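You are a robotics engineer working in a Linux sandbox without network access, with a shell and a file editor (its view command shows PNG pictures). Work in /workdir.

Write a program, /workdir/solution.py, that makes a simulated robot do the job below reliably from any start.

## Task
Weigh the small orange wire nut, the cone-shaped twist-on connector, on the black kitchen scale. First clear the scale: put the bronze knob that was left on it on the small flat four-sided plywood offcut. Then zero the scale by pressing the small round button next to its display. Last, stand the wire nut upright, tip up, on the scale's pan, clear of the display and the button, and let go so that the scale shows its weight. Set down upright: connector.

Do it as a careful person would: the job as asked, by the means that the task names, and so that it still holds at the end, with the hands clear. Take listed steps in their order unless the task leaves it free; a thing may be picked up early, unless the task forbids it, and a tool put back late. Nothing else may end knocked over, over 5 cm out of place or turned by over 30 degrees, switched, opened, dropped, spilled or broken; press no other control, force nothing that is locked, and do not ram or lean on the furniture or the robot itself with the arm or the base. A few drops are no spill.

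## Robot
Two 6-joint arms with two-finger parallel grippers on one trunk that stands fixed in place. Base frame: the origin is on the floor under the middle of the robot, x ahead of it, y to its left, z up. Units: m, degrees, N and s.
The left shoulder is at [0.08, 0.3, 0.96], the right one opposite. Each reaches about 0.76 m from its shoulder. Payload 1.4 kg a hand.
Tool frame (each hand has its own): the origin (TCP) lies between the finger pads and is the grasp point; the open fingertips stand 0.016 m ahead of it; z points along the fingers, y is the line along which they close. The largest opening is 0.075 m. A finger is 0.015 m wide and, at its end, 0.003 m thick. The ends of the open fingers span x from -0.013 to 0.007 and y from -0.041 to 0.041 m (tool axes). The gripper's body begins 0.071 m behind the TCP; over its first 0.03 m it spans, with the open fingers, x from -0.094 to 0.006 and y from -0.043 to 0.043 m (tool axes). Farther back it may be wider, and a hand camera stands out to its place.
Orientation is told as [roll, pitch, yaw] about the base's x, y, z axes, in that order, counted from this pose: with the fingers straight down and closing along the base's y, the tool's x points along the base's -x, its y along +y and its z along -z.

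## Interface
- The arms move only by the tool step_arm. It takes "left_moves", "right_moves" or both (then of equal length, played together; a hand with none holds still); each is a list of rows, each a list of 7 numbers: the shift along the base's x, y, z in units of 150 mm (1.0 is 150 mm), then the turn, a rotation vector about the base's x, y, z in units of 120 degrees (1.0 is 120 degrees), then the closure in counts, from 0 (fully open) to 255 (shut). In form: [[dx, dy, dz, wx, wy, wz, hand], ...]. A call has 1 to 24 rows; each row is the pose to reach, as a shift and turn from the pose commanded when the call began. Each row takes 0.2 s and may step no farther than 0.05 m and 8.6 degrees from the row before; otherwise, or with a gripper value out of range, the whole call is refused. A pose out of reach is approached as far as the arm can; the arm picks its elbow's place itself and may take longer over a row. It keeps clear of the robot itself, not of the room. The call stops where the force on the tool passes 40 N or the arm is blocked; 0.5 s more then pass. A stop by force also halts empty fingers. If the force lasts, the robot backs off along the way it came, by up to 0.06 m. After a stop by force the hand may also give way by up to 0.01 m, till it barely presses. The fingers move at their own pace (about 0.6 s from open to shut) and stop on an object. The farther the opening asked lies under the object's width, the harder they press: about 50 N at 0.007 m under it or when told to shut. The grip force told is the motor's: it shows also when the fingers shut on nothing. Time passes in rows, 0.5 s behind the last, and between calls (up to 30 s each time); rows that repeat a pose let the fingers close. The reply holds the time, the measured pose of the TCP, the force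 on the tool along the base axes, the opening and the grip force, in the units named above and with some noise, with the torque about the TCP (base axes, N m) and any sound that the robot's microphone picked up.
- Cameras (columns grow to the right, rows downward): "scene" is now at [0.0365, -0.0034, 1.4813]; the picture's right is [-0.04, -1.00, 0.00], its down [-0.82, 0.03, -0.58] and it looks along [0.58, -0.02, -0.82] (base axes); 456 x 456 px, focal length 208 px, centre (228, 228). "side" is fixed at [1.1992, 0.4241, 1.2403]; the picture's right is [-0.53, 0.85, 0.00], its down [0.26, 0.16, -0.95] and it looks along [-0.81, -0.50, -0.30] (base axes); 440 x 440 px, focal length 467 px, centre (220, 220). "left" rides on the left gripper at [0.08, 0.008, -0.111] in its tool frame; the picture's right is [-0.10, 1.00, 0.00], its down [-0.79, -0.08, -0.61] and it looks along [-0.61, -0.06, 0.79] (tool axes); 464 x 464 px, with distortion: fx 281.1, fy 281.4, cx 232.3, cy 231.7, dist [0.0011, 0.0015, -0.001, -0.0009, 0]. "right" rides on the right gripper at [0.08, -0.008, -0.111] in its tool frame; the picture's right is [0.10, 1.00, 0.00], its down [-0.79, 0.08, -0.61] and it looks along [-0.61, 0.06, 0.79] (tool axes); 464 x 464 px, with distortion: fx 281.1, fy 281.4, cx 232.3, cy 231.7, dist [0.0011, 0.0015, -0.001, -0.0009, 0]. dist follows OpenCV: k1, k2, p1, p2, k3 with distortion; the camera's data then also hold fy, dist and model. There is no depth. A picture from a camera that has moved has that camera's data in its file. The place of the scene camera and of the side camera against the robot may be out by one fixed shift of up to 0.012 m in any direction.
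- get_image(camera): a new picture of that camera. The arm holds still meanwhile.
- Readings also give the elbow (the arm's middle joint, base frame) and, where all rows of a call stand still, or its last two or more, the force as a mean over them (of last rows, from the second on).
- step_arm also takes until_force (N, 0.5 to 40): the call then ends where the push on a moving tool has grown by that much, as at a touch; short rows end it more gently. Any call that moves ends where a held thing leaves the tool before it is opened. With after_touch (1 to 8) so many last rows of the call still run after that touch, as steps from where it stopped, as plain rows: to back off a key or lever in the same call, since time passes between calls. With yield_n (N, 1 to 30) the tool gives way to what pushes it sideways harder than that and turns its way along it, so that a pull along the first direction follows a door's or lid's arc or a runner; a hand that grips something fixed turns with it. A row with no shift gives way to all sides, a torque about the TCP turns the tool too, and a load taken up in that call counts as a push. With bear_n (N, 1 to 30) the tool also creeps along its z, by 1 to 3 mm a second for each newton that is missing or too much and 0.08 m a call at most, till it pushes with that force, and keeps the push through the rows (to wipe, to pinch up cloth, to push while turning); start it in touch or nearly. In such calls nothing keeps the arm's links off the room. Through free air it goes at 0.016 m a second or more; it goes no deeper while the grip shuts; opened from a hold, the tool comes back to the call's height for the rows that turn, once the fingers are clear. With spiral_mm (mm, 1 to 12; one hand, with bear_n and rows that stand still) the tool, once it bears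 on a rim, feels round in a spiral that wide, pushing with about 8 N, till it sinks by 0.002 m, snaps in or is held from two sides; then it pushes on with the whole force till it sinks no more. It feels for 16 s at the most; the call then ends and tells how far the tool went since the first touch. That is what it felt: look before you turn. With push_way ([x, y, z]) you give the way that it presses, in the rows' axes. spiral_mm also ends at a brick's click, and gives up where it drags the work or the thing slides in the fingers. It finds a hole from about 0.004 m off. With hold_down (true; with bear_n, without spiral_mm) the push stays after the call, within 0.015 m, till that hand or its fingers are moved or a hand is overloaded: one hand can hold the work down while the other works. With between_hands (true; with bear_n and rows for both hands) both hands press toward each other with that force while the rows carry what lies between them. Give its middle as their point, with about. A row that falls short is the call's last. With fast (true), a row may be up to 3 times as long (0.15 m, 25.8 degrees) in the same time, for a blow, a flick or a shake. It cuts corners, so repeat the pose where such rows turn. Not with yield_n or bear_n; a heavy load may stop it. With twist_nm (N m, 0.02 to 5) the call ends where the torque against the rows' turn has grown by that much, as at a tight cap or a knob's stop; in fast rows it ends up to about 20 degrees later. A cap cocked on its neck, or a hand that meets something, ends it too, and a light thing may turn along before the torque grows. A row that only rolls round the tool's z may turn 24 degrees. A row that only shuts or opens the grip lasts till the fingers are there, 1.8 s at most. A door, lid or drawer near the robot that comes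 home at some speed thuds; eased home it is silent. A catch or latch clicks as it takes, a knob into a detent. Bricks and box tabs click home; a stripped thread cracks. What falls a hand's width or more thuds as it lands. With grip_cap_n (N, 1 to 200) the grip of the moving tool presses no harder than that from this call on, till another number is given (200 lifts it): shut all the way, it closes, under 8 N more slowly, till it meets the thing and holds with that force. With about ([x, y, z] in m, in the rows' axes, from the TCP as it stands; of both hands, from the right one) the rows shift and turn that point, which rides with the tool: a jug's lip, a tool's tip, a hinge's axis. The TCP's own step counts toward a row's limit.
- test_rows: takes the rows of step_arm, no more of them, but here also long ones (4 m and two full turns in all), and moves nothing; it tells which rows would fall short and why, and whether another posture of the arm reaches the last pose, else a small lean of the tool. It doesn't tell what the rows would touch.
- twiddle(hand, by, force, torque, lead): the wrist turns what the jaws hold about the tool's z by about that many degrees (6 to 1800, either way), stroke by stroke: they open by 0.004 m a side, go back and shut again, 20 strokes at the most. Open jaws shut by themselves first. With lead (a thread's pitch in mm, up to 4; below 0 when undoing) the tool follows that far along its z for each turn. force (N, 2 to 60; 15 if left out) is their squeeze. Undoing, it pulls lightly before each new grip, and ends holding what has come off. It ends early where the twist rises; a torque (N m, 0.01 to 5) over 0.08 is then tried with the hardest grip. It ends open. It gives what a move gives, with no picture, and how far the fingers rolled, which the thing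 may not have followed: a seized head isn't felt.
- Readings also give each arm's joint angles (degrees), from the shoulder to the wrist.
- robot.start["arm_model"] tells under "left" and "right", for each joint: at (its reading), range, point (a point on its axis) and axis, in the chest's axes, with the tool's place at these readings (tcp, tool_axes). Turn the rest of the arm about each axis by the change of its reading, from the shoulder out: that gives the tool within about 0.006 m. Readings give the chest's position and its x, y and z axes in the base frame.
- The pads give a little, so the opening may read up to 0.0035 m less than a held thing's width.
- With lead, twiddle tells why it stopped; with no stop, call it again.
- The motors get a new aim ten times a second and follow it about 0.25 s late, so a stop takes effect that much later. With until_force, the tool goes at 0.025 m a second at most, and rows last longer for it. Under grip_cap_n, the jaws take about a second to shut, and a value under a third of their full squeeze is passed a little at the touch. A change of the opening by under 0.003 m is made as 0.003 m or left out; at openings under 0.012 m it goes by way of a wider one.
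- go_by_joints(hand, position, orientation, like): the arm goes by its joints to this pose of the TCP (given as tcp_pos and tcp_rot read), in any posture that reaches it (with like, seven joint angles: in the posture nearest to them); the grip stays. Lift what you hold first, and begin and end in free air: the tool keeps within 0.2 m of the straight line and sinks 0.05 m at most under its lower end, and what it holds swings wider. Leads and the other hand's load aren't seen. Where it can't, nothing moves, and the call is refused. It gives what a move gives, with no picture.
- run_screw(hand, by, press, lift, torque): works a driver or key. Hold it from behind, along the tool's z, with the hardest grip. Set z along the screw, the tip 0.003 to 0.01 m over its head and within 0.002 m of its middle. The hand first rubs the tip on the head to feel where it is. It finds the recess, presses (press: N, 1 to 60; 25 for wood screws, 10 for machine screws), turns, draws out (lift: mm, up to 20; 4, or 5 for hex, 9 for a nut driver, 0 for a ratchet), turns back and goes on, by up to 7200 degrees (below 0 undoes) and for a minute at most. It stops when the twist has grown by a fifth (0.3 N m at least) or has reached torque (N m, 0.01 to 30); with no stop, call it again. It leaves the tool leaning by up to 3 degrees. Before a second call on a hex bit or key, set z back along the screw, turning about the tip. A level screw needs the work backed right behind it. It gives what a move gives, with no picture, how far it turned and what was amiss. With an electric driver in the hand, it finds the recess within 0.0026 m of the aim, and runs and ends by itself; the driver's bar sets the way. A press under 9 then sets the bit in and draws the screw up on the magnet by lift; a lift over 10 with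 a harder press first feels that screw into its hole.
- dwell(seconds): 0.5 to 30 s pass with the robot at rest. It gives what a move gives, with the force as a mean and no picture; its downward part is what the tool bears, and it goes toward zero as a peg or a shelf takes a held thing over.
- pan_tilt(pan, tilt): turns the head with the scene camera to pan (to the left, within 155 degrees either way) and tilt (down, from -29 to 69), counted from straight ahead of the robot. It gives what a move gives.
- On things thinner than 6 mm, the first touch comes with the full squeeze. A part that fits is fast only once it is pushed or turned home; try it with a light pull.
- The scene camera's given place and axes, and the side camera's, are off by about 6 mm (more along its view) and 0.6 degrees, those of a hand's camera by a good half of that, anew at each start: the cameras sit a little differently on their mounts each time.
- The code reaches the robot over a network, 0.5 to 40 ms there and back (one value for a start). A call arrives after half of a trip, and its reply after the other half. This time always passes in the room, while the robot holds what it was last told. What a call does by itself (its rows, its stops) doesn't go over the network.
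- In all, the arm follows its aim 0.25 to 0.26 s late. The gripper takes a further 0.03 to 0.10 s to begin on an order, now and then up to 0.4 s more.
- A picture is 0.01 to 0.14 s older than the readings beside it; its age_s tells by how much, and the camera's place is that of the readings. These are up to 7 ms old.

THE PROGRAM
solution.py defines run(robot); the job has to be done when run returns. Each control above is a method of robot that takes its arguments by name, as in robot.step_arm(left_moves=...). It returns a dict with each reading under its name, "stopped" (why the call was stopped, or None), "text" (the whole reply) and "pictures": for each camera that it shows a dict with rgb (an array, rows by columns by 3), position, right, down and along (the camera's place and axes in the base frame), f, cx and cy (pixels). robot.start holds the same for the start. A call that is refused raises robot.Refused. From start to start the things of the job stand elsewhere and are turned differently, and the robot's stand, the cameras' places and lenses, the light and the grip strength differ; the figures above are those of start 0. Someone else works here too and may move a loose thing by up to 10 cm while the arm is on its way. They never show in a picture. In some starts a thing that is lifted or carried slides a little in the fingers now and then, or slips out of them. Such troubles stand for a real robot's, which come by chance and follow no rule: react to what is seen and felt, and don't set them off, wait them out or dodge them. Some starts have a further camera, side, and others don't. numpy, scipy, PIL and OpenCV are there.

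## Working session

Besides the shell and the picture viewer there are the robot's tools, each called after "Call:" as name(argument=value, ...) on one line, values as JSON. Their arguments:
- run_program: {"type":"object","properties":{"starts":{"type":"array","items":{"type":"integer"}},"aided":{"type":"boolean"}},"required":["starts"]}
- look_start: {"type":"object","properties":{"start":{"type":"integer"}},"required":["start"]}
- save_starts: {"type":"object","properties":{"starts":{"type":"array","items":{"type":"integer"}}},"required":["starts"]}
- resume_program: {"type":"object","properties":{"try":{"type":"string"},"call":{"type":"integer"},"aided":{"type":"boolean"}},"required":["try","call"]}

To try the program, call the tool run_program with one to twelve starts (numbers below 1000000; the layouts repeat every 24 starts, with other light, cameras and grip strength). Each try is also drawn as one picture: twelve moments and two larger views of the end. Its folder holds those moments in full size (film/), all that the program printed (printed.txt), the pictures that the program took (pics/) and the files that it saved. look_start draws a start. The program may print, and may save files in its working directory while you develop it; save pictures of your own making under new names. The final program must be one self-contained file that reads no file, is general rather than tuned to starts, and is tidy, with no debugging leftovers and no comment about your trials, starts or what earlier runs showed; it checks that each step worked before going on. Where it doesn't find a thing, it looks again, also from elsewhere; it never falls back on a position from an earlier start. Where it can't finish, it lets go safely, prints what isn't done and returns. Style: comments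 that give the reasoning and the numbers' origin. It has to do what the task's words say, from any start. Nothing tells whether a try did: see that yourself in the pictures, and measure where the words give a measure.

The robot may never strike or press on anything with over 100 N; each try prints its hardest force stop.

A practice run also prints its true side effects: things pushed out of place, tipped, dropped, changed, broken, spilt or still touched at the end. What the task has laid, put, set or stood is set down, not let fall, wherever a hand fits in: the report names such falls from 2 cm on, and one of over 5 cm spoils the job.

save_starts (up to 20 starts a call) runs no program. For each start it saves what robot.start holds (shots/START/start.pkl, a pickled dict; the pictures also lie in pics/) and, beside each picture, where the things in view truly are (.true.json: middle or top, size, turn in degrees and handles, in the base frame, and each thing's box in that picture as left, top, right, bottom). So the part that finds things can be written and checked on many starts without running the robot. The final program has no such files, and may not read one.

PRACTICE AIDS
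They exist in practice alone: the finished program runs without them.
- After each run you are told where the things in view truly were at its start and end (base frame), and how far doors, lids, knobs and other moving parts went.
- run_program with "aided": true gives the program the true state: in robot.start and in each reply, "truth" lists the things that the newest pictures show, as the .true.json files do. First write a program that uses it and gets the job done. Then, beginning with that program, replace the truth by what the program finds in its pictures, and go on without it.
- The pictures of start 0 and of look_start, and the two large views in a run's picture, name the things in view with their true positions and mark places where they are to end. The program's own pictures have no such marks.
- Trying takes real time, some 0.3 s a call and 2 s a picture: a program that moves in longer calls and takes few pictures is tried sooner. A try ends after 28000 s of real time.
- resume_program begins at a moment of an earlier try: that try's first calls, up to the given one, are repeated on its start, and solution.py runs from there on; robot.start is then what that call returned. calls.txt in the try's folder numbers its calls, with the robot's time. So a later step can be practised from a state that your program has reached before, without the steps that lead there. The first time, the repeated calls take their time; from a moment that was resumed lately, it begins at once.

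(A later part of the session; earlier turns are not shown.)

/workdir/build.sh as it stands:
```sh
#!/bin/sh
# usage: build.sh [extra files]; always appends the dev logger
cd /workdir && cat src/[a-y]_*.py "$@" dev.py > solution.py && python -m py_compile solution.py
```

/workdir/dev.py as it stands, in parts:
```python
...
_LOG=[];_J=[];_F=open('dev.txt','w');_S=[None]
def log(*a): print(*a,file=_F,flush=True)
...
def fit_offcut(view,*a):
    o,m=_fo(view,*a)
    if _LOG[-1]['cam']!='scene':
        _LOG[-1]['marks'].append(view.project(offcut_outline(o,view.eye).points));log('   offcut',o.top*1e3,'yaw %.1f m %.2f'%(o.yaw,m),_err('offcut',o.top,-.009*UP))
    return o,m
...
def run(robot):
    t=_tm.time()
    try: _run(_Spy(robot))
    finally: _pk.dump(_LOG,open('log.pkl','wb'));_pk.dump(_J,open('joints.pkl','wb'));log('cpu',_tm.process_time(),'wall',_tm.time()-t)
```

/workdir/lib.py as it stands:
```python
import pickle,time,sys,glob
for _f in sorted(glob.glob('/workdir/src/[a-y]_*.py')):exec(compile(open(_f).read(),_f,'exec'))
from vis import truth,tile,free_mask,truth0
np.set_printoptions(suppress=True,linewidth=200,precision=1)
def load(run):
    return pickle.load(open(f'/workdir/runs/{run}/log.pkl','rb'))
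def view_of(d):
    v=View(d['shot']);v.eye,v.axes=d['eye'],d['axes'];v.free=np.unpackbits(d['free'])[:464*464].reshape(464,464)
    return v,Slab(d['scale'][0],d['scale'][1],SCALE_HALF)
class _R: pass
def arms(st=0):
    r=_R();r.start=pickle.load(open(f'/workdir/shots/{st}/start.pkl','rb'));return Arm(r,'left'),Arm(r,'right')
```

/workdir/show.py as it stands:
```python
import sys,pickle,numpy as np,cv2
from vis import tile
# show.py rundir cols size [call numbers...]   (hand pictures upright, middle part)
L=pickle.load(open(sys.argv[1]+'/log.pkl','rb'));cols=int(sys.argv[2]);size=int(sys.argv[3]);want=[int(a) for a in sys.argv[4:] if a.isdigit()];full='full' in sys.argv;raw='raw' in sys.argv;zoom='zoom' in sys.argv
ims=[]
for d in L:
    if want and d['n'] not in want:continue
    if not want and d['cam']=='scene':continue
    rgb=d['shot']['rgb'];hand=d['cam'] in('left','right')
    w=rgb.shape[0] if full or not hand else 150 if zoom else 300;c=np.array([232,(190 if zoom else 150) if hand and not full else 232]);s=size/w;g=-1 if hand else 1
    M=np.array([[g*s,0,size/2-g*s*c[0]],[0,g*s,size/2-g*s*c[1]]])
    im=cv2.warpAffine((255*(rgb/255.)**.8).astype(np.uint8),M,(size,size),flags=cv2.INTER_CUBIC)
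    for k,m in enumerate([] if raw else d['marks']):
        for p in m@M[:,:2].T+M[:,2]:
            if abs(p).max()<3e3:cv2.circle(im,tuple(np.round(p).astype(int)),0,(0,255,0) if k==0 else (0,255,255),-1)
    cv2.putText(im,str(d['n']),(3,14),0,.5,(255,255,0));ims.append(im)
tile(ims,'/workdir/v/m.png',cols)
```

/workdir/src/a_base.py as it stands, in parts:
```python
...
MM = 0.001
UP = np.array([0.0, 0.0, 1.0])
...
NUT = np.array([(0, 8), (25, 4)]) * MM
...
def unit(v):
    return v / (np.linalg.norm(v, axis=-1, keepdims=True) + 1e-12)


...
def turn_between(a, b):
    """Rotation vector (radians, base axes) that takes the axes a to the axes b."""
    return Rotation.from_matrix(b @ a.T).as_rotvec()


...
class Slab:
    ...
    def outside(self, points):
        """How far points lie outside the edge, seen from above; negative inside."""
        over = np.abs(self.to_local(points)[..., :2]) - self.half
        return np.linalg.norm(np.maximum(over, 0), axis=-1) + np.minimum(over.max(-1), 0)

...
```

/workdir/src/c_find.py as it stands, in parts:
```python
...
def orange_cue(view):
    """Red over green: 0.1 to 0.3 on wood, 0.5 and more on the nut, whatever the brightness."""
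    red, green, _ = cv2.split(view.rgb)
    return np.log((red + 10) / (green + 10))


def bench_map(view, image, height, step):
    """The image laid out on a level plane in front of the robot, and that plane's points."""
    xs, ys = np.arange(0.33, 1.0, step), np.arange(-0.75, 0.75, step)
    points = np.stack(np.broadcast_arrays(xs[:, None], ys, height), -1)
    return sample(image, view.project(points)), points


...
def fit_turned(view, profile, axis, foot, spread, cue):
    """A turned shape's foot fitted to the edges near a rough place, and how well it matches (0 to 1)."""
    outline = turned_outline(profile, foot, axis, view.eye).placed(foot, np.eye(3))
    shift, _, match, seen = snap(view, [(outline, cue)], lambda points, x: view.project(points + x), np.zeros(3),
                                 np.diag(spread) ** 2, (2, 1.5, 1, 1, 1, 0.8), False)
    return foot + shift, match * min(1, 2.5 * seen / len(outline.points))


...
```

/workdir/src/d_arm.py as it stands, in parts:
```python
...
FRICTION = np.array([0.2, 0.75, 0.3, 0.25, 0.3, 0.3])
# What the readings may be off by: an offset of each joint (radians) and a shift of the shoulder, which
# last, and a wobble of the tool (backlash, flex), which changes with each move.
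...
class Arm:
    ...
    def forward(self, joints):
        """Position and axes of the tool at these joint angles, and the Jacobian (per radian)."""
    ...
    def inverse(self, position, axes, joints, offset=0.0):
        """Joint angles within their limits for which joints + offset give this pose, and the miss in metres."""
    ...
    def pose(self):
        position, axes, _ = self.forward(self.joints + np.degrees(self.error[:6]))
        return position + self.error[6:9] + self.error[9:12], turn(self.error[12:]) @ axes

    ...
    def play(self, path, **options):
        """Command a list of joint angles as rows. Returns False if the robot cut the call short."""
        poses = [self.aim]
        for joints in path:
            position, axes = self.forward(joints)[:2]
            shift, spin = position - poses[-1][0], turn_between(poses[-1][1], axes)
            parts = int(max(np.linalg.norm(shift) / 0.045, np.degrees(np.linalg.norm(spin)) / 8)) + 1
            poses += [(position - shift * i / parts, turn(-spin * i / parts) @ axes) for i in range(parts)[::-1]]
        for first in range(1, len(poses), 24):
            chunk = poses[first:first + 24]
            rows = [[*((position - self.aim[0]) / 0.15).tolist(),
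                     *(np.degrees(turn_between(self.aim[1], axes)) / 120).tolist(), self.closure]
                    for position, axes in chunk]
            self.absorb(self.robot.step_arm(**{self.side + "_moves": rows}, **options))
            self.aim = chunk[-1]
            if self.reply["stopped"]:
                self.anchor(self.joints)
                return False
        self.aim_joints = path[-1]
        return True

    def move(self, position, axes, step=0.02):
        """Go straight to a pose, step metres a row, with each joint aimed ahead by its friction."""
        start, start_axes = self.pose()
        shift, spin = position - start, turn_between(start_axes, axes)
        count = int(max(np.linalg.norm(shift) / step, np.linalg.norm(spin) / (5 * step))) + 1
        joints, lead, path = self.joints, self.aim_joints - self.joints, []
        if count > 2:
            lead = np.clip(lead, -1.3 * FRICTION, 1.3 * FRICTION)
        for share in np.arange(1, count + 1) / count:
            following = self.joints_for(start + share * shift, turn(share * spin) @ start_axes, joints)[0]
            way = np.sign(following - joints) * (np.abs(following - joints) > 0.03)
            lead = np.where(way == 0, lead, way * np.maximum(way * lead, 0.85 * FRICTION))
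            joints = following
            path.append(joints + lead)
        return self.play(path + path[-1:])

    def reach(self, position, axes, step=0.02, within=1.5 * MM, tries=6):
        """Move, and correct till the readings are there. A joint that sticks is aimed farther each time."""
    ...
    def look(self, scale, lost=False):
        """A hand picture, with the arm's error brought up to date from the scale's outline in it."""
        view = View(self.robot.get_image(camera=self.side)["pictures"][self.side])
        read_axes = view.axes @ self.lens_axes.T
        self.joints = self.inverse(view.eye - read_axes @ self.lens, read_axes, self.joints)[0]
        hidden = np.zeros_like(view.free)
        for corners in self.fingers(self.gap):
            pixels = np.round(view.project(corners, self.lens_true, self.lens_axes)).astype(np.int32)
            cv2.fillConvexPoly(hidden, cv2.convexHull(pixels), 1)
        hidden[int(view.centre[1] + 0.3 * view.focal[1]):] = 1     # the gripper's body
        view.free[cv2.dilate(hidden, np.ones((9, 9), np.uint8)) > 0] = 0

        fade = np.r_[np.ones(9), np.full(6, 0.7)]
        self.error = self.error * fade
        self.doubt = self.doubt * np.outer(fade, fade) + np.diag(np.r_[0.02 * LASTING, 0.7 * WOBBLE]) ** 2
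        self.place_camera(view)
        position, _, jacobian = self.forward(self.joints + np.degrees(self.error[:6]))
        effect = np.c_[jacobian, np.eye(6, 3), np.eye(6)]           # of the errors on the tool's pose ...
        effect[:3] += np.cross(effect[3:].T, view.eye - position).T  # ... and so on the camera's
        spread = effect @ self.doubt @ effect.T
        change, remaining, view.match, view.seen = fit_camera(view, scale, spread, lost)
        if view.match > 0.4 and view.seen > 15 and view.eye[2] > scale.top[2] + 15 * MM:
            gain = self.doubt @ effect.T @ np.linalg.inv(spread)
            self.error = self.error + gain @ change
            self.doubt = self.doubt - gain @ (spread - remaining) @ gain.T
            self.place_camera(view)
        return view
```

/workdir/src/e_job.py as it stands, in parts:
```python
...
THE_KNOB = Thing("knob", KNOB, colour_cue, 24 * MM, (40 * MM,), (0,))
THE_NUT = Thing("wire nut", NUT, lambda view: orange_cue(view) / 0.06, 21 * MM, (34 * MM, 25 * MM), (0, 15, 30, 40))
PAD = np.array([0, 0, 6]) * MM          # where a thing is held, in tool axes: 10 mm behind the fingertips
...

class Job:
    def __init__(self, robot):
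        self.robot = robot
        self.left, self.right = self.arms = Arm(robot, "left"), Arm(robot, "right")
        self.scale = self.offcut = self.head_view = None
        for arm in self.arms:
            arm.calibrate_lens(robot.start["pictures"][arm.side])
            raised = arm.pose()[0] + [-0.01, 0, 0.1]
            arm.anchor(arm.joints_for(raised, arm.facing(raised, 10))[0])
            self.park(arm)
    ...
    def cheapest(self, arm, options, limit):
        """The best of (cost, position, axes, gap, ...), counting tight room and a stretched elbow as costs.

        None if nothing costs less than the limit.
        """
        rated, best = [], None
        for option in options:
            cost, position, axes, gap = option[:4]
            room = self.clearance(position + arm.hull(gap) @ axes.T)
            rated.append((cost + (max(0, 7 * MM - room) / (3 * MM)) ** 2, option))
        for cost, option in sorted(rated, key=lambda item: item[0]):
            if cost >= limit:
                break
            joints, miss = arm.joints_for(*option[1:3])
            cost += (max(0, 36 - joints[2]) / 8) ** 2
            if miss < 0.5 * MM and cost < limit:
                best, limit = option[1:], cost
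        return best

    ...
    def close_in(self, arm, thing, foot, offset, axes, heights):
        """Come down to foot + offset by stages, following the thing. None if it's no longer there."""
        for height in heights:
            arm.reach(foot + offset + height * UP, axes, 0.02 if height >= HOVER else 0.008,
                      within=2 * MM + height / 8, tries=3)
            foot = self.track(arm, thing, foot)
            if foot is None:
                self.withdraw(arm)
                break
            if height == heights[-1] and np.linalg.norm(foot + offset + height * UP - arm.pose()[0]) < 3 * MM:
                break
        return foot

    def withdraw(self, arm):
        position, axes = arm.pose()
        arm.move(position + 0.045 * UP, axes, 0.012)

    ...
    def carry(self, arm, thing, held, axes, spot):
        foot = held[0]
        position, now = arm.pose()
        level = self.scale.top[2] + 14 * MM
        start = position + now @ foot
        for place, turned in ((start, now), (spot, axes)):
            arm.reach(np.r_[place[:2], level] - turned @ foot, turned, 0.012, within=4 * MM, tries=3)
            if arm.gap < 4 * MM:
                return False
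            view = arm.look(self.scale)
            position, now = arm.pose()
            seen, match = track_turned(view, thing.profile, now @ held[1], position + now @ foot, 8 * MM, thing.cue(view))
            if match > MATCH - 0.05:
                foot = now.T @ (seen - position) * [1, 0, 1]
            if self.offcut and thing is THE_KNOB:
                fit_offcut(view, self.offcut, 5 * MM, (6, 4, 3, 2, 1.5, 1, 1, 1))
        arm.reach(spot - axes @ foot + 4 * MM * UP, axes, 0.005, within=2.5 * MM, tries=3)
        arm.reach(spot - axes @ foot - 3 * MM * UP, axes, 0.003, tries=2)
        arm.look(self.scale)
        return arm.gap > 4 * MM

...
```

```bash
cd /workdir; python - <<'E'
s=open('src/d_arm.py').read()
old=s[s.index("        poses = [self.aim]\n"):s.index("        for first in range(1, len(poses), 24):")]
new='''        poses, last = [self.aim], self.aim_joints
        for joints in path:
            ends = poses[-1], self.forward(joints)
            parts = int(max(np.linalg.norm(ends[1][0] - ends[0][0]) / 0.04, np.abs(joints - last).max() / JOINT_STEP,
                            np.degrees(np.linalg.norm(turn_between(ends[0][1], ends[1][1]))) / 7)) + 1
            poses += [self.forward(last + (joints - last) * (i + 1) / parts)[:2] for i in range(parts)]
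            last = joints
'''
s=s.replace(old,new)
s=s.replace('''        read_axes = view.axes @ self.lens_axes.T
        self.joints = self.inverse(view.eye - read_axes @ self.lens, read_axes, self.joints)[0]
''','')
s=s.replace('''# What the readings may be off by''','''JOINT_STEP = 4.5    # degrees a row; after faster moves the links drift on for a second, unseen by the motors
# What the readings may be off by''')
s=s.replace("return self.play(path + path[-1:])","return self.play(path + 2 * path[-1:])")
open('src/d_arm.py','w').write(s)

s=open('src/e_job.py').read()
s=s.replace('''class Job:
''','''def lifted(position, axes, height):
    """A hand's place raised, and drawn back a little so that the elbow needn't stretch for it."""
    return position + height * (UP - 0.35 * unit(axes[:, 2] * [1, 1, 0]))


class Job:
''')
s=s.replace("arm.reach(foot + offset + height * UP, axes, 0.02","arm.reach(lifted(foot + offset, axes, height), axes, 0.02")
s=s.replace("np.linalg.norm(foot + offset + height * UP - arm.pose()[0])","np.linalg.norm(lifted(foot + offset, axes, height) - arm.pose()[0])")
s=s.replace("arm.move(position + 0.045 * UP, axes, 0.012)","arm.move(lifted(position, axes, 0.045), axes, 0.012)")
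s=s.replace("arm.reach(np.r_[place[:2], level] - turned @ foot, turned, 0.012,","arm.reach(lifted(place - turned @ foot, turned, level - place[2]), turned, 0.012,")
s=s.replace("if miss < 0.5 * MM and cost < limit:","if miss < 0.5 * MM and joints[2] > 25 and cost < limit:")
open('src/e_job.py','w').write(s)
s=open('dev.py').read()
s=s.replace("if _LOG[-1]['cam']!='scene':","if view.free.mean()<.9:")
open('dev.py','w').write(s)
E
cat > t19.py <<'E'
from lib import *
def c0(v):return orange_cue(v)/.06
def c1(v):
    r,g,b=cv2.split(v.rgb);return (r-g)/6
def c2(v):
    r,g,b=cv2.split(v.rgb);return np.log((r+60)/(g+60))/.04
def c3(v):
    r,g,b=cv2.split(v.rgb);return (r-1.3*g)/6
def c4(v):return np.dstack([c2(v),np.log(v.rgb[...,0]+20)/.1])
def c5(v):return np.log(v.rgb+20)/.08
for run in('009_start0','009_start1','009_start4'):
    for d in load(run):
        for kind,name,foot,axis,m in d['fits']:
            if name!='nut':continue
            v,sc=view_of(d);T={t['name']:t for t in d['truth']}
            if 'wire connector' not in T:continue
            out=[]
            for c in(c0,c1,c2,c3,c4,c5):
                f,mm=fit_turned(v,NUT,axis,foot,(.004,.004,.003),c(v));out.append('%.2f %4.1f'%(mm,(f-foot)@unit(foot-v.eye)*1e3))
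            print(run[4:],d['n'],kind,'on' if sc.outside(foot)<0 else '  ',' | '.join(out))
E
./build.sh; python t19.py
```

```text
start0 67 spot    0.55  0.1 | 0.56 -0.1 | 0.56  0.0 | 0.57 -0.3 | 0.58  0.1 | 0.60  0.4
start0 70 track    0.54 -0.8 | 0.53 -0.3 | 0.49 -0.8 | 0.51 -0.6 | 0.60  0.0 | 0.65  0.4
start0 73 track    0.48  0.1 | 0.51  0.2 | 0.46  0.1 | 0.48 -0.7 | 0.57 -0.6 | 0.55 -0.5
start0 76 track    0.53  0.1 | 0.59  0.3 | 0.48  0.3 | 0.49 -0.5 | 0.57 -0.3 | 0.57 -0.4
start0 79 track    0.52 -0.1 | 0.49  0.0 | 0.51  0.0 | 0.54 -0.8 | 0.50 -0.3 | 0.50  0.3
start0 81 track on 0.50 -0.1 | 0.55  0.5 | 0.49 -0.2 | 0.54 -0.9 | 0.57  0.5 | 0.49  1.4
start0 90 spot on 0.41  0.8 | 0.38  1.6 | 0.43  1.0 | 0.40  1.4 | 0.40  1.5 | 0.31  1.5
start0 93 track on 0.18  0.7 | 0.14  0.4 | 0.17  0.7 | 0.17  0.7 | 0.16  0.5 | 0.17  0.3
start0 96 spot on 0.44 -0.2 | 0.57  0.3 | 0.52 -0.4 | 0.52  0.4 | 0.51 -0.2 | 0.56  0.2
start1 59 spot    0.68  0.5 | 0.73  0.3 | 0.70  0.5 | 0.74  0.2 | 0.71  0.5 | 0.68  0.9
start1 62 track    0.03 -0.0 | 0.02 -0.1 | 0.02  0.0 | 0.03  0.2 | 0.06 -0.2 | 0.08  0.1
start1 65 spot    0.70  1.1 | 0.75  0.8 | 0.72  1.0 | 0.77  0.8 | 0.72  1.0 | 0.59  1.9
start1 68 track    0.73  0.6 | 0.75  0.2 | 0.74  0.4 | 0.78  0.1 | 0.74  0.4 | 0.70  2.5
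start1 70 track    0.71  0.7 | 0.75 -0.1 | 0.73  0.5 | 0.77 -0.3 | 0.72  0.5 | 0.70  1.5
start1 72 track    0.75  0.2 | 0.76 -0.6 | 0.76 -0.1 | 0.75 -1.0 | 0.79 -1.1 | 0.80 -0.2
start1 75 track    0.67  0.2 | 0.48 -1.9 | 0.61 -0.5 | 0.65 -1.4 | 0.66 -0.3 | 0.68 -0.0
start1 77 track on 0.69 -0.1 | 0.64  0.7 | 0.69 -0.1 | 0.73 -0.8 | 0.66 -0.2 | 0.59 -0.6
start1 86 spot on 0.39 -0.1 | 0.44 -0.7 | 0.41 -0.4 | 0.47 -0.4 | 0.45 -0.8 | 0.45 -0.5
start1 88 spot on 0.33 -0.6 | 0.72 -0.7 | 0.49 -1.4 | 0.61 -0.8 | 0.60 -1.4 | 0.59 -1.1
start1 90 spot on 0.38 -0.2 | 0.66 -0.6 | 0.47 -1.1 | 0.56 -0.5 | 0.53 -1.1 | 0.50 -0.9
start4 59 spot    0.66 -0.2 | 0.58 -0.2 | 0.67 -0.6 | 0.70 -0.9 | 0.69  0.0 | 0.70  0.4
start4 64 track    0.00  0.0 | 0.00  0.0 | 0.00  0.0 | 0.00  0.0 | 0.00  0.0 | 0.00  0.0
start4 67 spot    0.66 -0.4 | 0.72 -0.3 | 0.68 -0.7 | 0.74 -0.8 | 0.76 -0.4 | 0.78  0.2
start4 72 track    0.00 -0.0 | 0.00 -0.0 | 0.00 -0.0 | 0.00 -0.0 | 0.00 -0.0 | 0.01 -0.0
start4 75 spot    0.65 -0.5 | 0.69 -0.5 | 0.66 -0.7 | 0.71 -0.9 | 0.73 -0.5 | 0.75 -0.1
start4 78 track    0.65 -2.3 | 0.58 -2.4 | 0.67 -2.8 | 0.67 -2.8 | 0.63 -2.5 | 0.70 -1.1
start4 82 track    0.63 -0.3 | 0.60 -0.8 | 0.64 -0.9 | 0.67 -1.4 | 0.61 -1.6 | 0.68  0.1
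start4 86 track    0.70 -0.6 | 0.62  0.3 | 0.70 -0.8 | 0.70 -1.0 | 0.66 -1.5 | 0.70  1.3
start4 89 track    0.68 -0.2 | 0.59  0.5 | 0.69 -0.6 | 0.68 -0.8 | 0.65 -1.1 | 0.72  1.5
start4 92 track    0.73  0.4 | 0.69 -0.8 | 0.73  0.0 | 0.71 -0.7 | 0.70  0.0 | 0.73  1.0
start4 94 track on 0.73  0.0 | 0.63 -0.1 | 0.70  0.0 | 0.69 -0.4 | 0.68  0.3 | 0.72  0.4
start4 102 spot on 0.51 -0.9 | 0.70 -0.6 | 0.62 -1.2 | 0.72 -0.9 | 0.68 -0.9 | 0.71  0.2
```

```bash
cd /workdir; python - <<'E'
s=open('src/e_job.py').read()
s=s.replace("lambda view: orange_cue(view) / 0.06","nut_cue")
open('src/e_job.py','w').write(s)
s=open('src/c_find.py').read()
s=s.replace('''def bench_map(''','''def nut_cue(view):
    """High on bright orange alone: not on wood, nor on the nut's dim mirror image in the pan."""
    return (view.rgb[..., 0] - 1.3 * view.rgb[..., 1]) / 6


def bench_map(''')
open('src/c_find.py','w').write(s)
E
./build.sh; sed -n '/== weigh/,$p' runs/009_start4/dev.txt | grep -v "^reach" | cut -c1-130 | head -32
cat > res.py <<'E'
import sys,re,glob,os,pickle,numpy as np
# one line per try: events and the last truths
for d in sorted(glob.glob('runs/%s_*'%sys.argv[1]),key=lambda s:int(s.split('start')[1])):
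    L=open(d+'/dev.txt').read().split('\n');ev=[];last={}
    for l in L:
        m=re.match(r'  TRUTH (\d+) (\w+) (\[.*\]) tilt (\S+)',l)
        if m:last[m[2]]=(m[3],m[4])
        if l.startswith('== ') and l.split()[1] in('pick','drag_knob','tare','carry'):ev.append(l.split()[1][0])
        if '!!' in l and 'click' not in l:ev.append('<'+l.strip()[3:70]+'>')
        if 'click' in l:ev.append('*')
        m=re.match(r'   (track|spot) (\w+) .* m (\S+)',l)
        if m and float(m[3])<.42:ev.append('(%s%s %s)'%(m[1][0],m[2][0],m[3]))
    print(d[5:],''.join(ev),'| tilt',[last.get(k,('',''))[1] for k in('knob','nut')],open(d+'/printed.txt').read().strip()[:200],L[-2][:9] if L[-2].startswith('cpu') else '')
E
```

```text
== weigh 
== survey [651.6  15.2 897.8] 0.2
look 57 l tcp [ 535.3   84.7 1028.4] corr [-5.  15.8  6.7] [-0.2 -1.3  1.6] m 0.82 n 162 gap 75.0
look 59 l tcp [ 615.4  221.8 1005. ] corr [-6.9 17.1  7.3] [ 0.1 -1.4  1.5] m 0.74 n 57 gap 75.0
   spot nut [739.7 202.1 880.9] m 0.68 ERR [0.9 4.6 1.5]
== plan left (array([-4.9,  0.7, 24.4]), 'pitch 56 beta 0', 0.034)
== pick 
  TRUTH 61 nut [749. 245. 892.] tilt 0 yaw 29.0
look 64 l tcp [ 744.3  202.3 1055.8] corr [-8.1 19.   9.9] [-0.4 -1.3  1.6] m 0.00 n 0 gap 33.0
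   track nut [731.2 191.8 875.1] m 0.00 ERR [-18.7 -68.8  -4.2]
look 67 l tcp [ 614.8  213.4 1005.9] corr [-7.5 10.4  8. ] [-0.  -1.1  1.3] m 0.58 n 60 gap 33.0
   spot nut [753.4 255.9 880.1] m 0.66 ERR [ 3.8 -4.7  0.8]
== plan left (array([-5.1,  0.3, 30.1]), 'pitch 59 beta 0', 0.034)
== pick 
look 72 l tcp [ 755.5  259.5 1005.9] corr [-8.2 12.9 10.5] [-0.3 -1.1  1.4] m 0.00 n 0 gap 33.0
   track nut [756.7 245.7 886.9] m 0.00 ERR [  7.1 -14.9   7.5]
look 75 l tcp [ 625.   260.8 1004.2] corr [-8.6  9.8  8.8] [ 0.  -1.   1.2] m 0.68 n 38 gap 33.0
   spot nut [753.2 253.2 880.4] m 0.65 ERR [ 3.6 -7.4  1.1]
== plan left (array([-5.1,  0.3, 30.1]), 'pitch 59 beta 0', 0.034)
== pick 
look 78 l tcp [746.6 254.8 952.1] corr [-7.2 12.  11.1] [-0.2 -1.   1.3] m 0.00 n 0 gap 33.0
   track nut [750.7 257.5 884.1] m 0.63 ERR [ 1.1 -3.1  4.8]
look 82 l tcp [747.1 260.5 936. ] corr [-6.7 12.6 11. ] [-0.2 -1.1  1.3] m 0.00 n 0 gap 33.0
   track nut [751.  260.9 885.8] m 0.63 ERR [1.4 0.3 6.5]
look 86 l tcp [746.5 263.4 916.6] corr [-6.3 12.9 10.9] [-0.1 -1.1  1.3] m 0.00 n 0 gap 33.0
   track nut [749.3 260.6 886.9] m 0.70 ERR [-0.3 -0.   7.6]
look 89 l tcp [744.5 260.9 918.5] corr [-6.2 13.2 10.8] [-0.1 -1.1  1.3] m 0.00 n 0 gap 33.0
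   track nut [748.6 258.5 887.5] m 0.68 ERR [-0.9 -2.1  8.2]
== place left ('pitch 59 beta 0', array([669.6,  15.3, 897.8]))
== carry 
  TRUTH 91 nut [749. 246. 916.] tilt 0 yaw 29.0
look 92 l tcp [742.9 260.8 941.2] corr [-6.7 13.4 10.7] [-0.1 -1.1  1.3] m 0.00 n 0 gap 8.3
```

Call:
run_program(starts=[2,3,5,6,7,8], aided=true)

```text
start 2: the program ran to its end; ended at 132 s after 80 calls; force stops 0; side effects: none; picture: runs/011_start2/film.png
truly, at the start (base frame, m): bronze cabinet knob middle [0.673, -0.098, 0.911], turned -146.0 degrees; plywood offcut middle [0.603, -0.37, 0.889], turned -153.0 degrees; kitchen scale tare button middle [0.564, -0.105, 0.899], slid to -0.0 (shut 0.0, open 0.002); wire connector middle [0.67, 0.265, 0.892], turned 118.0 degrees; kitchen scale pan top [0.668, -0.05, 0.898], turned -90.0 degrees; shelf support clip middle [0.66, 0.21, 0.886], turned 90.0 degrees; kitchen scale middle [0.65, -0.05, 0.889], turned -90.0 degrees; third hinge screw middle [0.83, 0.306, 0.912], slid to 0.0 (shut 0.0, open 0.014); fourth hinge screw middle [0.83, 0.354, 0.898], slid to 0.014 (shut 0.0, open 0.014); cedar shim middle [0.71, -0.63, 0.883], turned 88.0 degrees
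truly, at the end (base frame, m): bronze cabinet knob middle [0.601, -0.366, 0.911], turned -171.0 degrees; plywood offcut middle [0.603, -0.37, 0.889], turned -153.0 degrees; kitchen scale tare button middle [0.564, -0.105, 0.899], slid to -0.0 (shut 0.0, open 0.002); wire connector middle [0.634, -0.037, 0.91], turned 91.0 degrees; kitchen scale pan top [0.668, -0.05, 0.898], turned -90.0 degrees; cedar shim middle [0.71, -0.63, 0.883], turned 88.0 degrees; shelf support clip middle [0.66, 0.21, 0.886], turned 90.0 degrees; cedar shim middle [0.76, -0.63, 0.883], turned 93.0 degrees; flat marking pencil middle [0.77, 0.582, 0.883], turned 98.0 degrees; marking awl middle [0.824, 0.56, 0.894], turned 94.0 degrees
truly, parts that move: kitchen scale tare button slides from 0 (shut) to 2 (open) mm: -0 at the start, -0 to 2 on the way, -0 at the end; third hinge screw slides from 0 (shut) to 14 (open) mm: 0 at the start, 0 to 0 on the way, 0 at the end; fourth hinge screw slides from 0 (shut) to 14 (open) mm: 14 at the start, 14 to 14 on the way, 14 at the end; first hinge screw slides from 0 (shut) to 14 (open) mm: 0 at the start, 0 to 0 on the way, 0 at the end; second hinge screw slides from 0 (shut) to 14 (open) mm: 0 at the start, 0 to 0 on the way, 0 at the end; first dowel slides from 0 (shut) to 16 (open) mm: 0 at the start, 0 to 0 on the way, 0 at the end

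start 3: the program ran to its end; ended at 127 s after 81 calls; force stops 0; side effects: none; picture: runs/011_start3/film.png
truly, at the start (base frame, m): bronze cabinet knob middle [0.606, 0.045, 0.911], turned -73.0 degrees; plywood offcut middle [0.653, -0.107, 0.889], turned 23.0 degrees; kitchen scale tare button middle [0.564, 0.045, 0.899], slid to -0.0 (shut 0.0, open 0.002); wire connector middle [0.731, 0.212, 0.892], turned 158.0 degrees; kitchen scale pan top [0.668, 0.1, 0.898], turned -90.0 degrees; shelf support clip middle [0.66, 0.36, 0.886], turned 90.0 degrees; kitchen scale middle [0.65, 0.1, 0.889], turned -90.0 degrees; cedar shim middle [0.71, -0.48, 0.883], turned 88.0 degrees; cedar shim middle [0.76, -0.48, 0.883], turned 93.0 degrees
truly, at the end (base frame, m): bronze cabinet knob middle [0.654, -0.105, 0.911], turned -87.0 degrees; plywood offcut middle [0.653, -0.107, 0.889], turned 23.0 degrees; kitchen scale tare button middle [0.564, 0.045, 0.899], slid to -0.0 (shut 0.0, open 0.002); wire connector middle [0.669, 0.099, 0.91], turned 148.0 degrees; kitchen scale pan top [0.668, 0.1, 0.898], turned -90.0 degrees; shelf support clip middle [0.66, 0.36, 0.886], turned 90.0 degrees; vise crank handle middle [0.401, -0.78, 0.959], turned to 0.0 degrees (shut 0.0, open 2880.0); cedar shim middle [0.71, -0.48, 0.883], turned 88.0 degrees; vise sliding jaw middle [0.517, -0.78, 0.96], slid to 0.0 (shut 0.0, open 0.048); cedar shim middle [0.76, -0.48, 0.883], turned 93.0 degrees
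truly, parts that move: kitchen scale tare button slides from 0 (shut) to 2 (open) mm: -0 at the start, -0 to 0.8 on the way, -0 at the end; third hinge screw slides from 0 (shut) to 14 (open) mm: 0 at the start, 0 to 0 on the way, 0 at the end; first hinge screw slides from 0 (shut) to 14 (open) mm: 0 at the start, 0 to 0 on the way, 0 at the end; second hinge screw slides from 0 (shut) to 14 (open) mm: 0 at the start, 0 to 0 on the way, 0 at the end; vise sliding jaw slides from 0 (shut) to 48 (open) mm: 0 at the start, 0 to 0 on the way, 0 at the end; vise crank handle turns from 0 (shut) to 2880 (open) degrees: 0 at the start, 0 to 0 on the way, 0 at the end

start 5: the program ran to its end; ended at 201 s after 116 calls; force stops 0; side effects: none; picture: runs/011_start5/film.png
truly, at the start (base frame, m): bronze cabinet knob middle [0.739, 0.043, 0.911], turned 82.0 degrees; plywood offcut middle [0.516, -0.138, 0.889], turned 63.0 degrees; kitchen scale tare button middle [0.564, -0.005, 0.899], slid to -0.0 (shut 0.0, open 0.002); wire connector middle [0.724, 0.332, 0.892], turned -50.0 degrees; kitchen scale pan top [0.668, 0.05, 0.898], turned -90.0 degrees; shelf support clip middle [0.66, 0.31, 0.886], turned 90.0 degrees; kitchen scale middle [0.65, 0.05, 0.889], turned -90.0 degrees; cedar shim middle [0.71, -0.53, 0.883], turned 88.0 degrees; cedar shim middle [0.76, -0.53, 0.883], turned 93.0 degrees; second hinge screw middle [0.83, 0.214, 0.912], slid to 0.0 (shut 0.0, open 0.014)
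truly, at the end (base frame, m): bronze cabinet knob middle [0.518, -0.138, 0.911], turned 70.0 degrees; plywood offcut middle [0.516, -0.138, 0.889], turned 63.0 degrees; kitchen scale tare button middle [0.564, -0.005, 0.899], slid to -0.0 (shut 0.0, open 0.002); wire connector middle [0.67, 0.048, 0.91], turned -76.0 degrees; kitchen scale pan top [0.668, 0.05, 0.898], turned -90.0 degrees; shelf support clip middle [0.66, 0.31, 0.886], turned 90.0 degrees; cedar shim middle [0.71, -0.53, 0.883], turned 88.0 degrees; vise sliding jaw middle [0.517, -0.83, 0.96], slid to 0.0 (shut 0.0, open 0.048); cedar shim middle [0.76, -0.53, 0.883], turned 93.0 degrees; flat marking pencil middle [0.77, 0.682, 0.883], turned 98.0 degrees
truly, parts that move: kitchen scale tare button slides from 0 (shut) to 2 (open) mm: -0 at the start, -0 to 1.1 on the way, -0 at the end; second hinge screw slides from 0 (shut) to 14 (open) mm: 0 at the start, 0 to 0 on the way, 0 at the end; vise crank handle turns from 0 (shut) to 2880 (open) degrees: 0 at the start, 0 to 0 on the way, 0 at the end; vise sliding jaw slides from 0 (shut) to 48 (open) mm: 0 at the start, 0 to 0 on the way, 0 at the end; first hinge screw slides from 0 (shut) to 14 (open) mm: 0 at the start, 0 to 0 on the way, 0 at the end; third hinge screw slides from 0 (shut) to 14 (open) mm: 0 at the start, 0 to 0 on the way, 0 at the end; fourth hinge screw slides from 0 (shut) to 14 (open) mm: 14 at the start, 14 to 14 on the way, 14 at the end; first dowel slides from 0 (shut) to 16 (open) mm: 0 at the start, 0 to 0 on the way, 0 at the end

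start 6: the program ran to its end; ended at 139 s after 84 calls; force stops 0; side effects: none; picture: runs/011_start6/film.png
truly, at the start (base frame, m): bronze cabinet knob middle [0.596, 0.06, 0.911], turned 46.0 degrees; plywood offcut middle [0.572, -0.261, 0.889], turned -148.0 degrees; kitchen scale tare button middle [0.564, -0.055, 0.899], slid to -0.0 (shut 0.0, open 0.002); wire connector middle [0.598, 0.109, 0.892], turned -135.0 degrees; kitchen scale pan top [0.668, 0.0, 0.898], turned -90.0 degrees; shelf support clip middle [0.66, 0.26, 0.886], turned 90.0 degrees; kitchen scale middle [0.65, 0.0, 0.889], turned -90.0 degrees; cedar shim middle [0.71, -0.58, 0.883], turned 88.0 degrees; cedar shim middle [0.76, -0.58, 0.883], turned 93.0 degrees
truly, at the end (base frame, m): bronze cabinet knob middle [0.58, -0.259, 0.911], turned 16.0 degrees; plywood offcut middle [0.572, -0.261, 0.889], turned -148.0 degrees; kitchen scale tare button middle [0.564, -0.055, 0.899], slid to -0.0 (shut 0.0, open 0.002); wire connector middle [0.649, -0.001, 0.91], turned -142.0 degrees; kitchen scale pan top [0.668, 0.0, 0.898], turned -90.0 degrees; cedar shim middle [0.71, -0.58, 0.883], turned 88.0 degrees; shelf support clip middle [0.66, 0.26, 0.886], turned 90.0 degrees; cedar shim middle [0.76, -0.58, 0.883], turned 93.0 degrees; flat marking pencil middle [0.77, 0.632, 0.883], turned 98.0 degrees; vise sliding jaw middle [0.517, -0.88, 0.96], slid to 0.0 (shut 0.0, open 0.048)
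truly, parts that move: kitchen scale tare button slides from 0 (shut) to 2 (open) mm: -0 at the start, -0 to 1.2 on the way, -0 at the end; first hinge screw slides from 0 (shut) to 14 (open) mm: 0 at the start, 0 to 0 on the way, 0 at the end; second hinge screw slides from 0 (shut) to 14 (open) mm: 0 at the start, 0 to 0 on the way, 0 at the end; third hinge screw slides from 0 (shut) to 14 (open) mm: 0 at the start, 0 to 0 on the way, 0 at the end; vise sliding jaw slides from 0 (shut) to 48 (open) mm: 0 at the start, 0 to 0 on the way, 0 at the end

start 7: the program ran to its end; ended at 165 s after 111 calls; force stops 1, the hardest at 40 N; side effects: none; picture: runs/011_start7/film.png
truly, at the start (base frame, m): bronze cabinet knob middle [0.624, 0.064, 0.911], turned 93.0 degrees; plywood offcut middle [0.648, -0.114, 0.889], turned 140.0 degrees; kitchen scale tare button middle [0.564, -0.005, 0.899], slid to -0.0 (shut 0.0, open 0.002); wire connector middle [0.715, 0.241, 0.892], turned -62.0 degrees; kitchen scale pan top [0.668, 0.05, 0.898], turned -90.0 degrees; shelf support clip middle [0.66, 0.31, 0.886], turned 90.0 degrees; kitchen scale middle [0.65, 0.05, 0.889], turned -90.0 degrees; cedar shim middle [0.71, -0.53, 0.883], turned 88.0 degrees; cedar shim middle [0.76, -0.53, 0.883], turned 93.0 degrees; second hinge screw middle [0.83, 0.214, 0.912], slid to 0.0 (shut 0.0, open 0.014)
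truly, at the end (base frame, m): bronze cabinet knob middle [0.655, -0.108, 0.911], turned 78.0 degrees; plywood offcut middle [0.648, -0.114, 0.889], turned 140.0 degrees; kitchen scale tare button middle [0.564, -0.005, 0.899], slid to -0.0 (shut 0.0, open 0.002); wire connector middle [0.671, 0.047, 0.91], turned -79.0 degrees; kitchen scale pan top [0.668, 0.05, 0.898], turned -90.0 degrees; shelf support clip middle [0.66, 0.31, 0.886], turned 90.0 degrees; cedar shim middle [0.71, -0.53, 0.883], turned 88.0 degrees; cedar shim middle [0.76, -0.53, 0.883], turned 93.0 degrees; vise crank handle middle [0.401, -0.83, 0.959], turned to 0.0 degrees (shut 0.0, open 2880.0); vise sliding jaw middle [0.517, -0.83, 0.96], slid to 0.0 (shut 0.0, open 0.048); flat marking pencil middle [0.77, 0.682, 0.883], turned 98.0 degrees
truly, parts that move: kitchen scale tare button slides from 0 (shut) to 2 (open) mm: -0 at the start, -0 to 1.3 on the way, -0 at the end; second hinge screw slides from 0 (shut) to 14 (open) mm: 0 at the start, 0 to 0 on the way, 0 at the end; vise crank handle turns from 0 (shut) to 2880 (open) degrees: 0 at the start, 0 to 0 on the way, 0 at the end; vise sliding jaw slides from 0 (shut) to 48 (open) mm: 0 at the start, 0 to 0 on the way, 0 at the end; first hinge screw slides from 0 (shut) to 14 (open) mm: 0 at the start, 0 to 0 on the way, 0 at the end; third hinge screw slides from 0 (shut) to 14 (open) mm: 0 at the start, 0 to 0 on the way, 0 at the end; fourth hinge screw slides from 0 (shut) to 14 (open) mm: 14 at the start, 14 to 14 on the way, 14 at the end

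start 8: the program ran to its end; ended at 102 s after 66 calls; force stops 0; side effects: none; picture: runs/011_start8/film.png
truly, at the start (base frame, m): bronze cabinet knob middle [0.617, 0.04, 0.911], turned -113.0 degrees; plywood offcut middle [0.604, -0.146, 0.889], turned -142.0 degrees; kitchen scale tare button middle [0.564, -0.005, 0.899], slid to -0.0 (shut 0.0, open 0.002); wire connector middle [0.712, 0.249, 0.892], turned 63.0 degrees; kitchen scale pan top [0.668, 0.05, 0.898], turned -90.0 degrees; shelf support clip middle [0.66, 0.31, 0.886], turned 90.0 degrees; kitchen scale middle [0.65, 0.05, 0.889], turned -90.0 degrees; cedar shim middle [0.71, -0.53, 0.883], turned 88.0 degrees; cedar shim middle [0.76, -0.53, 0.883], turned 93.0 degrees; second hinge screw middle [0.83, 0.214, 0.912], slid to 0.0 (shut 0.0, open 0.014)
truly, at the end (base frame, m): bronze cabinet knob middle [0.6, -0.141, 0.911], turned -124.0 degrees; plywood offcut middle [0.604, -0.146, 0.889], turned -142.0 degrees; kitchen scale tare button middle [0.564, -0.005, 0.899], slid to -0.0 (shut 0.0, open 0.002); wire connector middle [0.712, 0.249, 0.892], turned 63.0 degrees; kitchen scale pan top [0.668, 0.05, 0.898], turned -90.0 degrees; cedar shim middle [0.71, -0.53, 0.883], turned 88.0 degrees; shelf support clip middle [0.66, 0.31, 0.886], turned 90.0 degrees; cedar shim middle [0.76, -0.53, 0.883], turned 93.0 degrees; vise sliding jaw middle [0.517, -0.83, 0.96], slid to 0.0 (shut 0.0, open 0.048); flat marking pencil middle [0.77, 0.682, 0.883], turned 98.0 degrees
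truly, parts that move: kitchen scale tare button slides from 0 (shut) to 2 (open) mm: -0 at the start, -0 to 0.1 on the way, -0 at the end; second hinge screw slides from 0 (shut) to 14 (open) mm: 0 at the start, 0 to 0 on the way, 0 at the end; vise crank handle turns from 0 (shut) to 2880 (open) degrees: 0 at the start, 0 to 0 on the way, 0 at the end; vise sliding jaw slides from 0 (shut) to 48 (open) mm: 0 at the start, 0 to 0 on the way, 0 at the end; first hinge screw slides from 0 (shut) to 14 (open) mm: 0 at the start, 0 to 0 on the way, 0 at the end; third hinge screw slides from 0 (shut) to 14 (open) mm: 0 at the start, 0 to 0 on the way, 0 at the end
Not done: the button did not click
```

```bash
cd /workdir; python res.py 011; sed -n '/== tare/,$p' runs/011_start8/dev.txt | cut -c1-130; grep -B7 -A8 '!! call.*force' runs/011_start7/dev.txt | cut -c1-170; grep -B2 "^look 64" runs/009_start4/dev.txt
```

```text
011_start2 pct*pc | tilt ['0', '1']  cpu 14.40
011_start3 pct*pc | tilt ['0', '1']  cpu 13.63
011_start5 dpc(tk 0.32)(tk 0.28)t*pc | tilt ['0', '1']  cpu 15.32
011_start6 pct*pc(tn 0.37) | tilt ['0', '2']  cpu 13.49
011_start7 pct<call 41 step_arm stopped in row 4 (right hand): the force on the to>*ppc | tilt ['0', '1']  cpu 14.11
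011_start8 p(tk 0.15)(sk 0.40)pct* | tilt ['0', '0'] Not done: the button did not click cpu 9.573
== tare 
look 49 r tcp [ 511.4  -21.8 1031.9] corr [-26.8   6.7  19.8] [ 3.3 -2.2 -1.8] m 0.73 n 164 gap 33.8
reach 53 r [550.1   1.8 965.5] err [-3 -1 -5] [ 1 -1  8] [-3 -1 -2] elbow 19 Fz -0.2 gap 0.0
look 54 r tcp [542.9  -0.1 959.4] corr [-30.9   5.4  15. ] [ 3.2 -2.1 -1.9] m 0.70 n 146 gap 0.0
  !! call 55 step_arm None ['heard: click']
reach 56 r [550.1   1.8 939.5] err [ -2   0 -11] [ 1  0 -1] elbow 18 Fz -0.1 gap 0.0
look 57 r tcp [549.4   4.2 938.5] corr [-32.7   7.3  14.8] [ 3.3 -2.  -1.8] m 0.69 n 142 gap 0.0
reach 60 r [550.1   1.8 939.5] err [ 2  3 14] [ -4  -3 -11] [-2  0  2] elbow 27 Fz -1.0 gap 0.0
look 61 r tcp [548.5  -1.2 941.3] corr [-31.9   4.5  15.2] [ 3.2 -1.9 -1.9] m 0.69 n 143 gap 0.0
== park 
== park 
cpu 9.573868193 wall 175.69118881225586
reach 31 r [ 654.7 -115.8  921.6] err [0 1 1] elbow 71 Fz 2.2 gap 16.0
look 32 r tcp [ 655.1 -115.   924.7] corr [  0.8 -13.  -17.1] [-3.8  3.3  1.8] m 0.43 n 36 gap 16.0
== release 
look 36 r tcp [ 537.1 -152.3 1026.8] corr [  0.3 -12.1 -12.5] [-3.2  3.3  2.1] m 0.75 n 138 gap 34.0
   spot knob [ 662.  -109.5  896.4] m 0.64 ERR [ 3.8 -0.2 -2.6]
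== tare 
look 38 r tcp [ 544.2  -16.  1025.3] corr [  2.6 -15.2 -12.8] [-4.   2.5  2.1] m 0.68 n 161 gap 34.0
  !! call 41 step_arm stopped in row 4 (right hand): the force on the tool passed its limit at 40 N (the readings are from after the stop); the commanded pose is now the 
reach 42 r [565.1  -7.6 959.8] err [1 1 3] [-10  -3 -23] elbow 24 Fz -1.6 gap 0.0
look 43 r tcp [554.7 -10.9 936.8] corr [  0.6 -16.5 -10.4] [-3.5  2.8  2.5] m 0.18 n 133 gap 0.0
reach 46 r [565.1  -7.6 933.8] err [-3 -3 -9] [2 3 9] [0 0 4] elbow 34 Fz -1.9 gap 0.0
look 47 r tcp [562.7  -6.2 936.2] corr [ -1.7 -14.8 -12.6] [-3.6  2.8  2.6] m 0.64 n 139 gap 0.0
reach 48 r [565.1  -7.6 933.8] err [-1  1 -1] elbow 31 Fz 0.9 gap 0.0
look 49 r tcp [563.1  -7.  931.2] corr [ -3.2 -15.4 -13.6] [-3.6  2.9  2.6] m 0.64 n 138 gap 0.0
  !! call 50 step_arm None ['heard: click']
== park 
  TRUTH 61 nut [749. 245. 892.] tilt 0 yaw 29.0
reach 63 l [734.8 202.9 943.2] err [-4  1 22] [-6  0 -9] [ 10  -1 113] elbow 17 Fz 0.6 gap 33.0
look 64 l tcp [ 744.3  202.3 1055.8] corr [-8.1 19.   9.9] [-0.4 -1.3  1.6] m 0.00 n 0 gap 33.0
```

```bash
cd /workdir; sed -n '/== plan/,/== tare/p' runs/011_start5/dev.txt | cut -c1-140 | grep -v "^look"; grep -B1 -A5 "m 0.40" runs/011_start8/dev.txt | grep -E "spot|look" | cut -c1-120; python show.py runs/011_start5 4 340 $(grep -B1 -E "track knob" runs/011_start5/dev.txt | grep ^look | awk '{print $2}' | tr '\n' ' ')
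```

```text
== plan right None
== drag_knob 
== park 
reach 19 l [729.8  61.  967.4] err [-1  0 -2] elbow 63 Fz -0.2 gap 0.0
   track knob [747.4  55.7 895.8] m 0.61 ERR [-0.   2.1  1.7]
reach 22 l [737.4  59.3 938.5] err [-2 -1 -3] [2 1 2] elbow 58 Fz 0.7 gap 0.0
   track knob [747.2  55.8 895.9] m 0.65 ERR [-0.2  2.2  1.7]
reach 25 l [739.9  58.4 921.6] err [1 0 8] [1 0 8] elbow 57 Fz 2.2 gap 0.0
  TRUTH 27 knob [667.  25. 911.] tilt 0 yaw 78.0
== park 
   spot knob [675.9  35.  895. ] m 0.59 ERR [ 0.6 -0.9  0.8]
== plan right (array([-4.5, -2.5, 27.1]), 'pitch 59 beta 0', 0.04)
== pick 
reach 36 r [659.7  26.2 960.1] err [-2 -1 -4] elbow 43 Fz -0.8 gap 38.9
   track knob [678.4  36.  894.7] m 0.59 ERR [3.1 0.1 0.5]
reach 38 r [670.2  31.5 933.7] err [-1  1 -1] elbow 41 Fz 0.0 gap 38.9
   track knob [678.   35.  895.2] m 0.54 ERR [ 2.7 -0.9  1. ]
reach 42 r [673.5  32.5 922.2] err [3 0 4] [1 1 2] [-1 -2 -5] elbow 41 Fz 0.0 gap 38.9
   track knob [677.1  35.5 895.9] m 0.45 ERR [ 1.8 -0.4  1.8]
reach 46 r [672.6  33.  923. ] err [-1  0 -3] [-1  0 -4] [ 0  0 -1] elbow 41 Fz -1.2 gap 38.9
   track knob [676.8  37.6 896.3] m 0.45 ERR [1.4 1.7 2.1]
== place right ('pitch 59 beta 0', array([ 524.4, -127.8,  892.5]))
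== carry 
  TRUTH 49 knob [663.  22. 912.] tilt 1 yaw 78.0
  TRUTH 50 knob [664.  22. 924.] tilt 0 yaw 78.0
reach 50 r [669.7  31.6 935.8] err [ -1   0 -11] [ 1 -2  1] elbow 40 Fz -3.0 gap 16.2
   track knob [676.7  23.2 906.8] m 0.32 ERR [ 4.5 -9.5 -0.4]
   offcut [ 524.4 -127.8  892.5] yaw 63.5 m 0.00 ERR [ 0.7 -1.2 -2.1]
  TRUTH 52 knob [ 515. -131.  927.] tilt 1 yaw 71.0
  TRUTH 53 knob [ 508. -138.  928.] tilt 1 yaw 70.0
reach 53 r [ 514.7 -131.4  935.8] err [-2  2  0] elbow 120 Fz -0.8 gap 16.2
   track knob [ 511.7 -124.3  906. ] m 0.28 ERR [-4.   2.1 -5.2]
   offcut [ 525.7 -129.4  893.2] yaw 61.8 m 0.53 ERR [ 2.  -2.8 -1.5]
  TRUTH 55 knob [ 514. -139.  912.] tilt 0 yaw 70.0
reach 56 r [ 520.  -129.4  923.6] err [-1 -1 -2] [-1  1 -1] elbow 121 Fz -2.0 gap 16.2
reach 58 r [ 520.  -129.4  916.6] err [2 0 4] [2 0 4] elbow 121 Fz 3.9 gap 16.2
== release 
   spot knob [ 529.  -125.1  891.6] m 0.61 ERR [ 3.3  1.4 -2.6]
== tare 
== plan left (array([-4.8, -0.3, 24.6]), 'pitch 53 beta 0', 0.034)
== pick 
reach 89 l [714.4 346.6 941.4] err [ 0  0 -2] elbow 42 Fz -0.7 gap 33.9
   track nut [732.1 348.6 879.1] m 0.49 ERR [-0.9  6.2  1.7]
reach 92 l [723.2 348.  915.7] err [ 1 -1  4] [ 0  0 -3] elbow 42 Fz 1.4 gap 33.9
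   track nut [731.9 348.6 879.3] m 0.49 ERR [-1.1  6.2  1.9]
reach 95 l [727.2 348.3 903.9] err [0 2 3] [ 0 -1  0] elbow 41 Fz 0.7 gap 33.9
   track nut [730.  344.5 879.7] m 0.56 ERR [-3.   2.1  2.3]
reach 99 l [725.2 344.2 904.3] err [-1  1 -4] [ 0 -2  2] [1 1 2] elbow 44 Fz 0.6 gap 33.9
   track nut [730.4 347.4 879.5] m 0.50 ERR [-2.6  4.9  2.1]
== place left ('pitch 53 beta 0', array([675.7,  60.7, 895.9]))
== carry 
  TRUTH 102 nut [712. 330. 921.] tilt 0 yaw -50.0
reach 102 l [715.5 344.5 936.7] err [-1  0 -2] elbow 46 Fz -0.7 gap 9.6
   track nut [718.2 346.5 907.5] m 0.50 ERR [-2.8  6.   1.2]
  TRUTH 104 nut [663.  50. 922.] tilt 1 yaw -76.0
reach 105 l [667.8  63.8 936.7] err [-2 -1  0] elbow 44 Fz -0.6 gap 9.6
   track nut [671.9  62.2 908.4] m 0.55 ERR [1.3 1.4 1. ]
  TRUTH 107 nut [666.  50. 914.] tilt 1 yaw -75.0
reach 107 l [672.6  61.9 926.5] err [-1  2  1] elbow 45 Fz 0.3 gap 9.6
  TRUTH 108 nut [669.  49. 911.] tilt 1 yaw -75.0
reach 109 l [672.6  61.9 919.5] err [2 0 3] [3 0 3] elbow 46 Fz 2.7 gap 9.6
== release 
   spot nut [676.5  59.2 897.6] m 0.54 ERR [-1.2  0.5  2.3]
== park 
== park 
cpu 15.324671934 wall 363.6767909526825
look 18 r tcp [ 509.7  -23.2 1021.9] corr [-26.2   8.   15.9] [ 2.9 -2.  -2. ] m 0.32 n 157 gap 40.0
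   spot knob [660.4  15.7 906.1] m 0.40 ERR [15.7  3.   1. ]
look 20 r tcp [ 528.3  -84.2 1033. ] corr [-25.6   3.7  17.8] [ 2.4 -2.  -2. ] m 0.79 n 163 gap 40.0
   spot knob [645.5  12.  905.3] m 0.64 ERR [ 0.8 -0.6  0.2]
```

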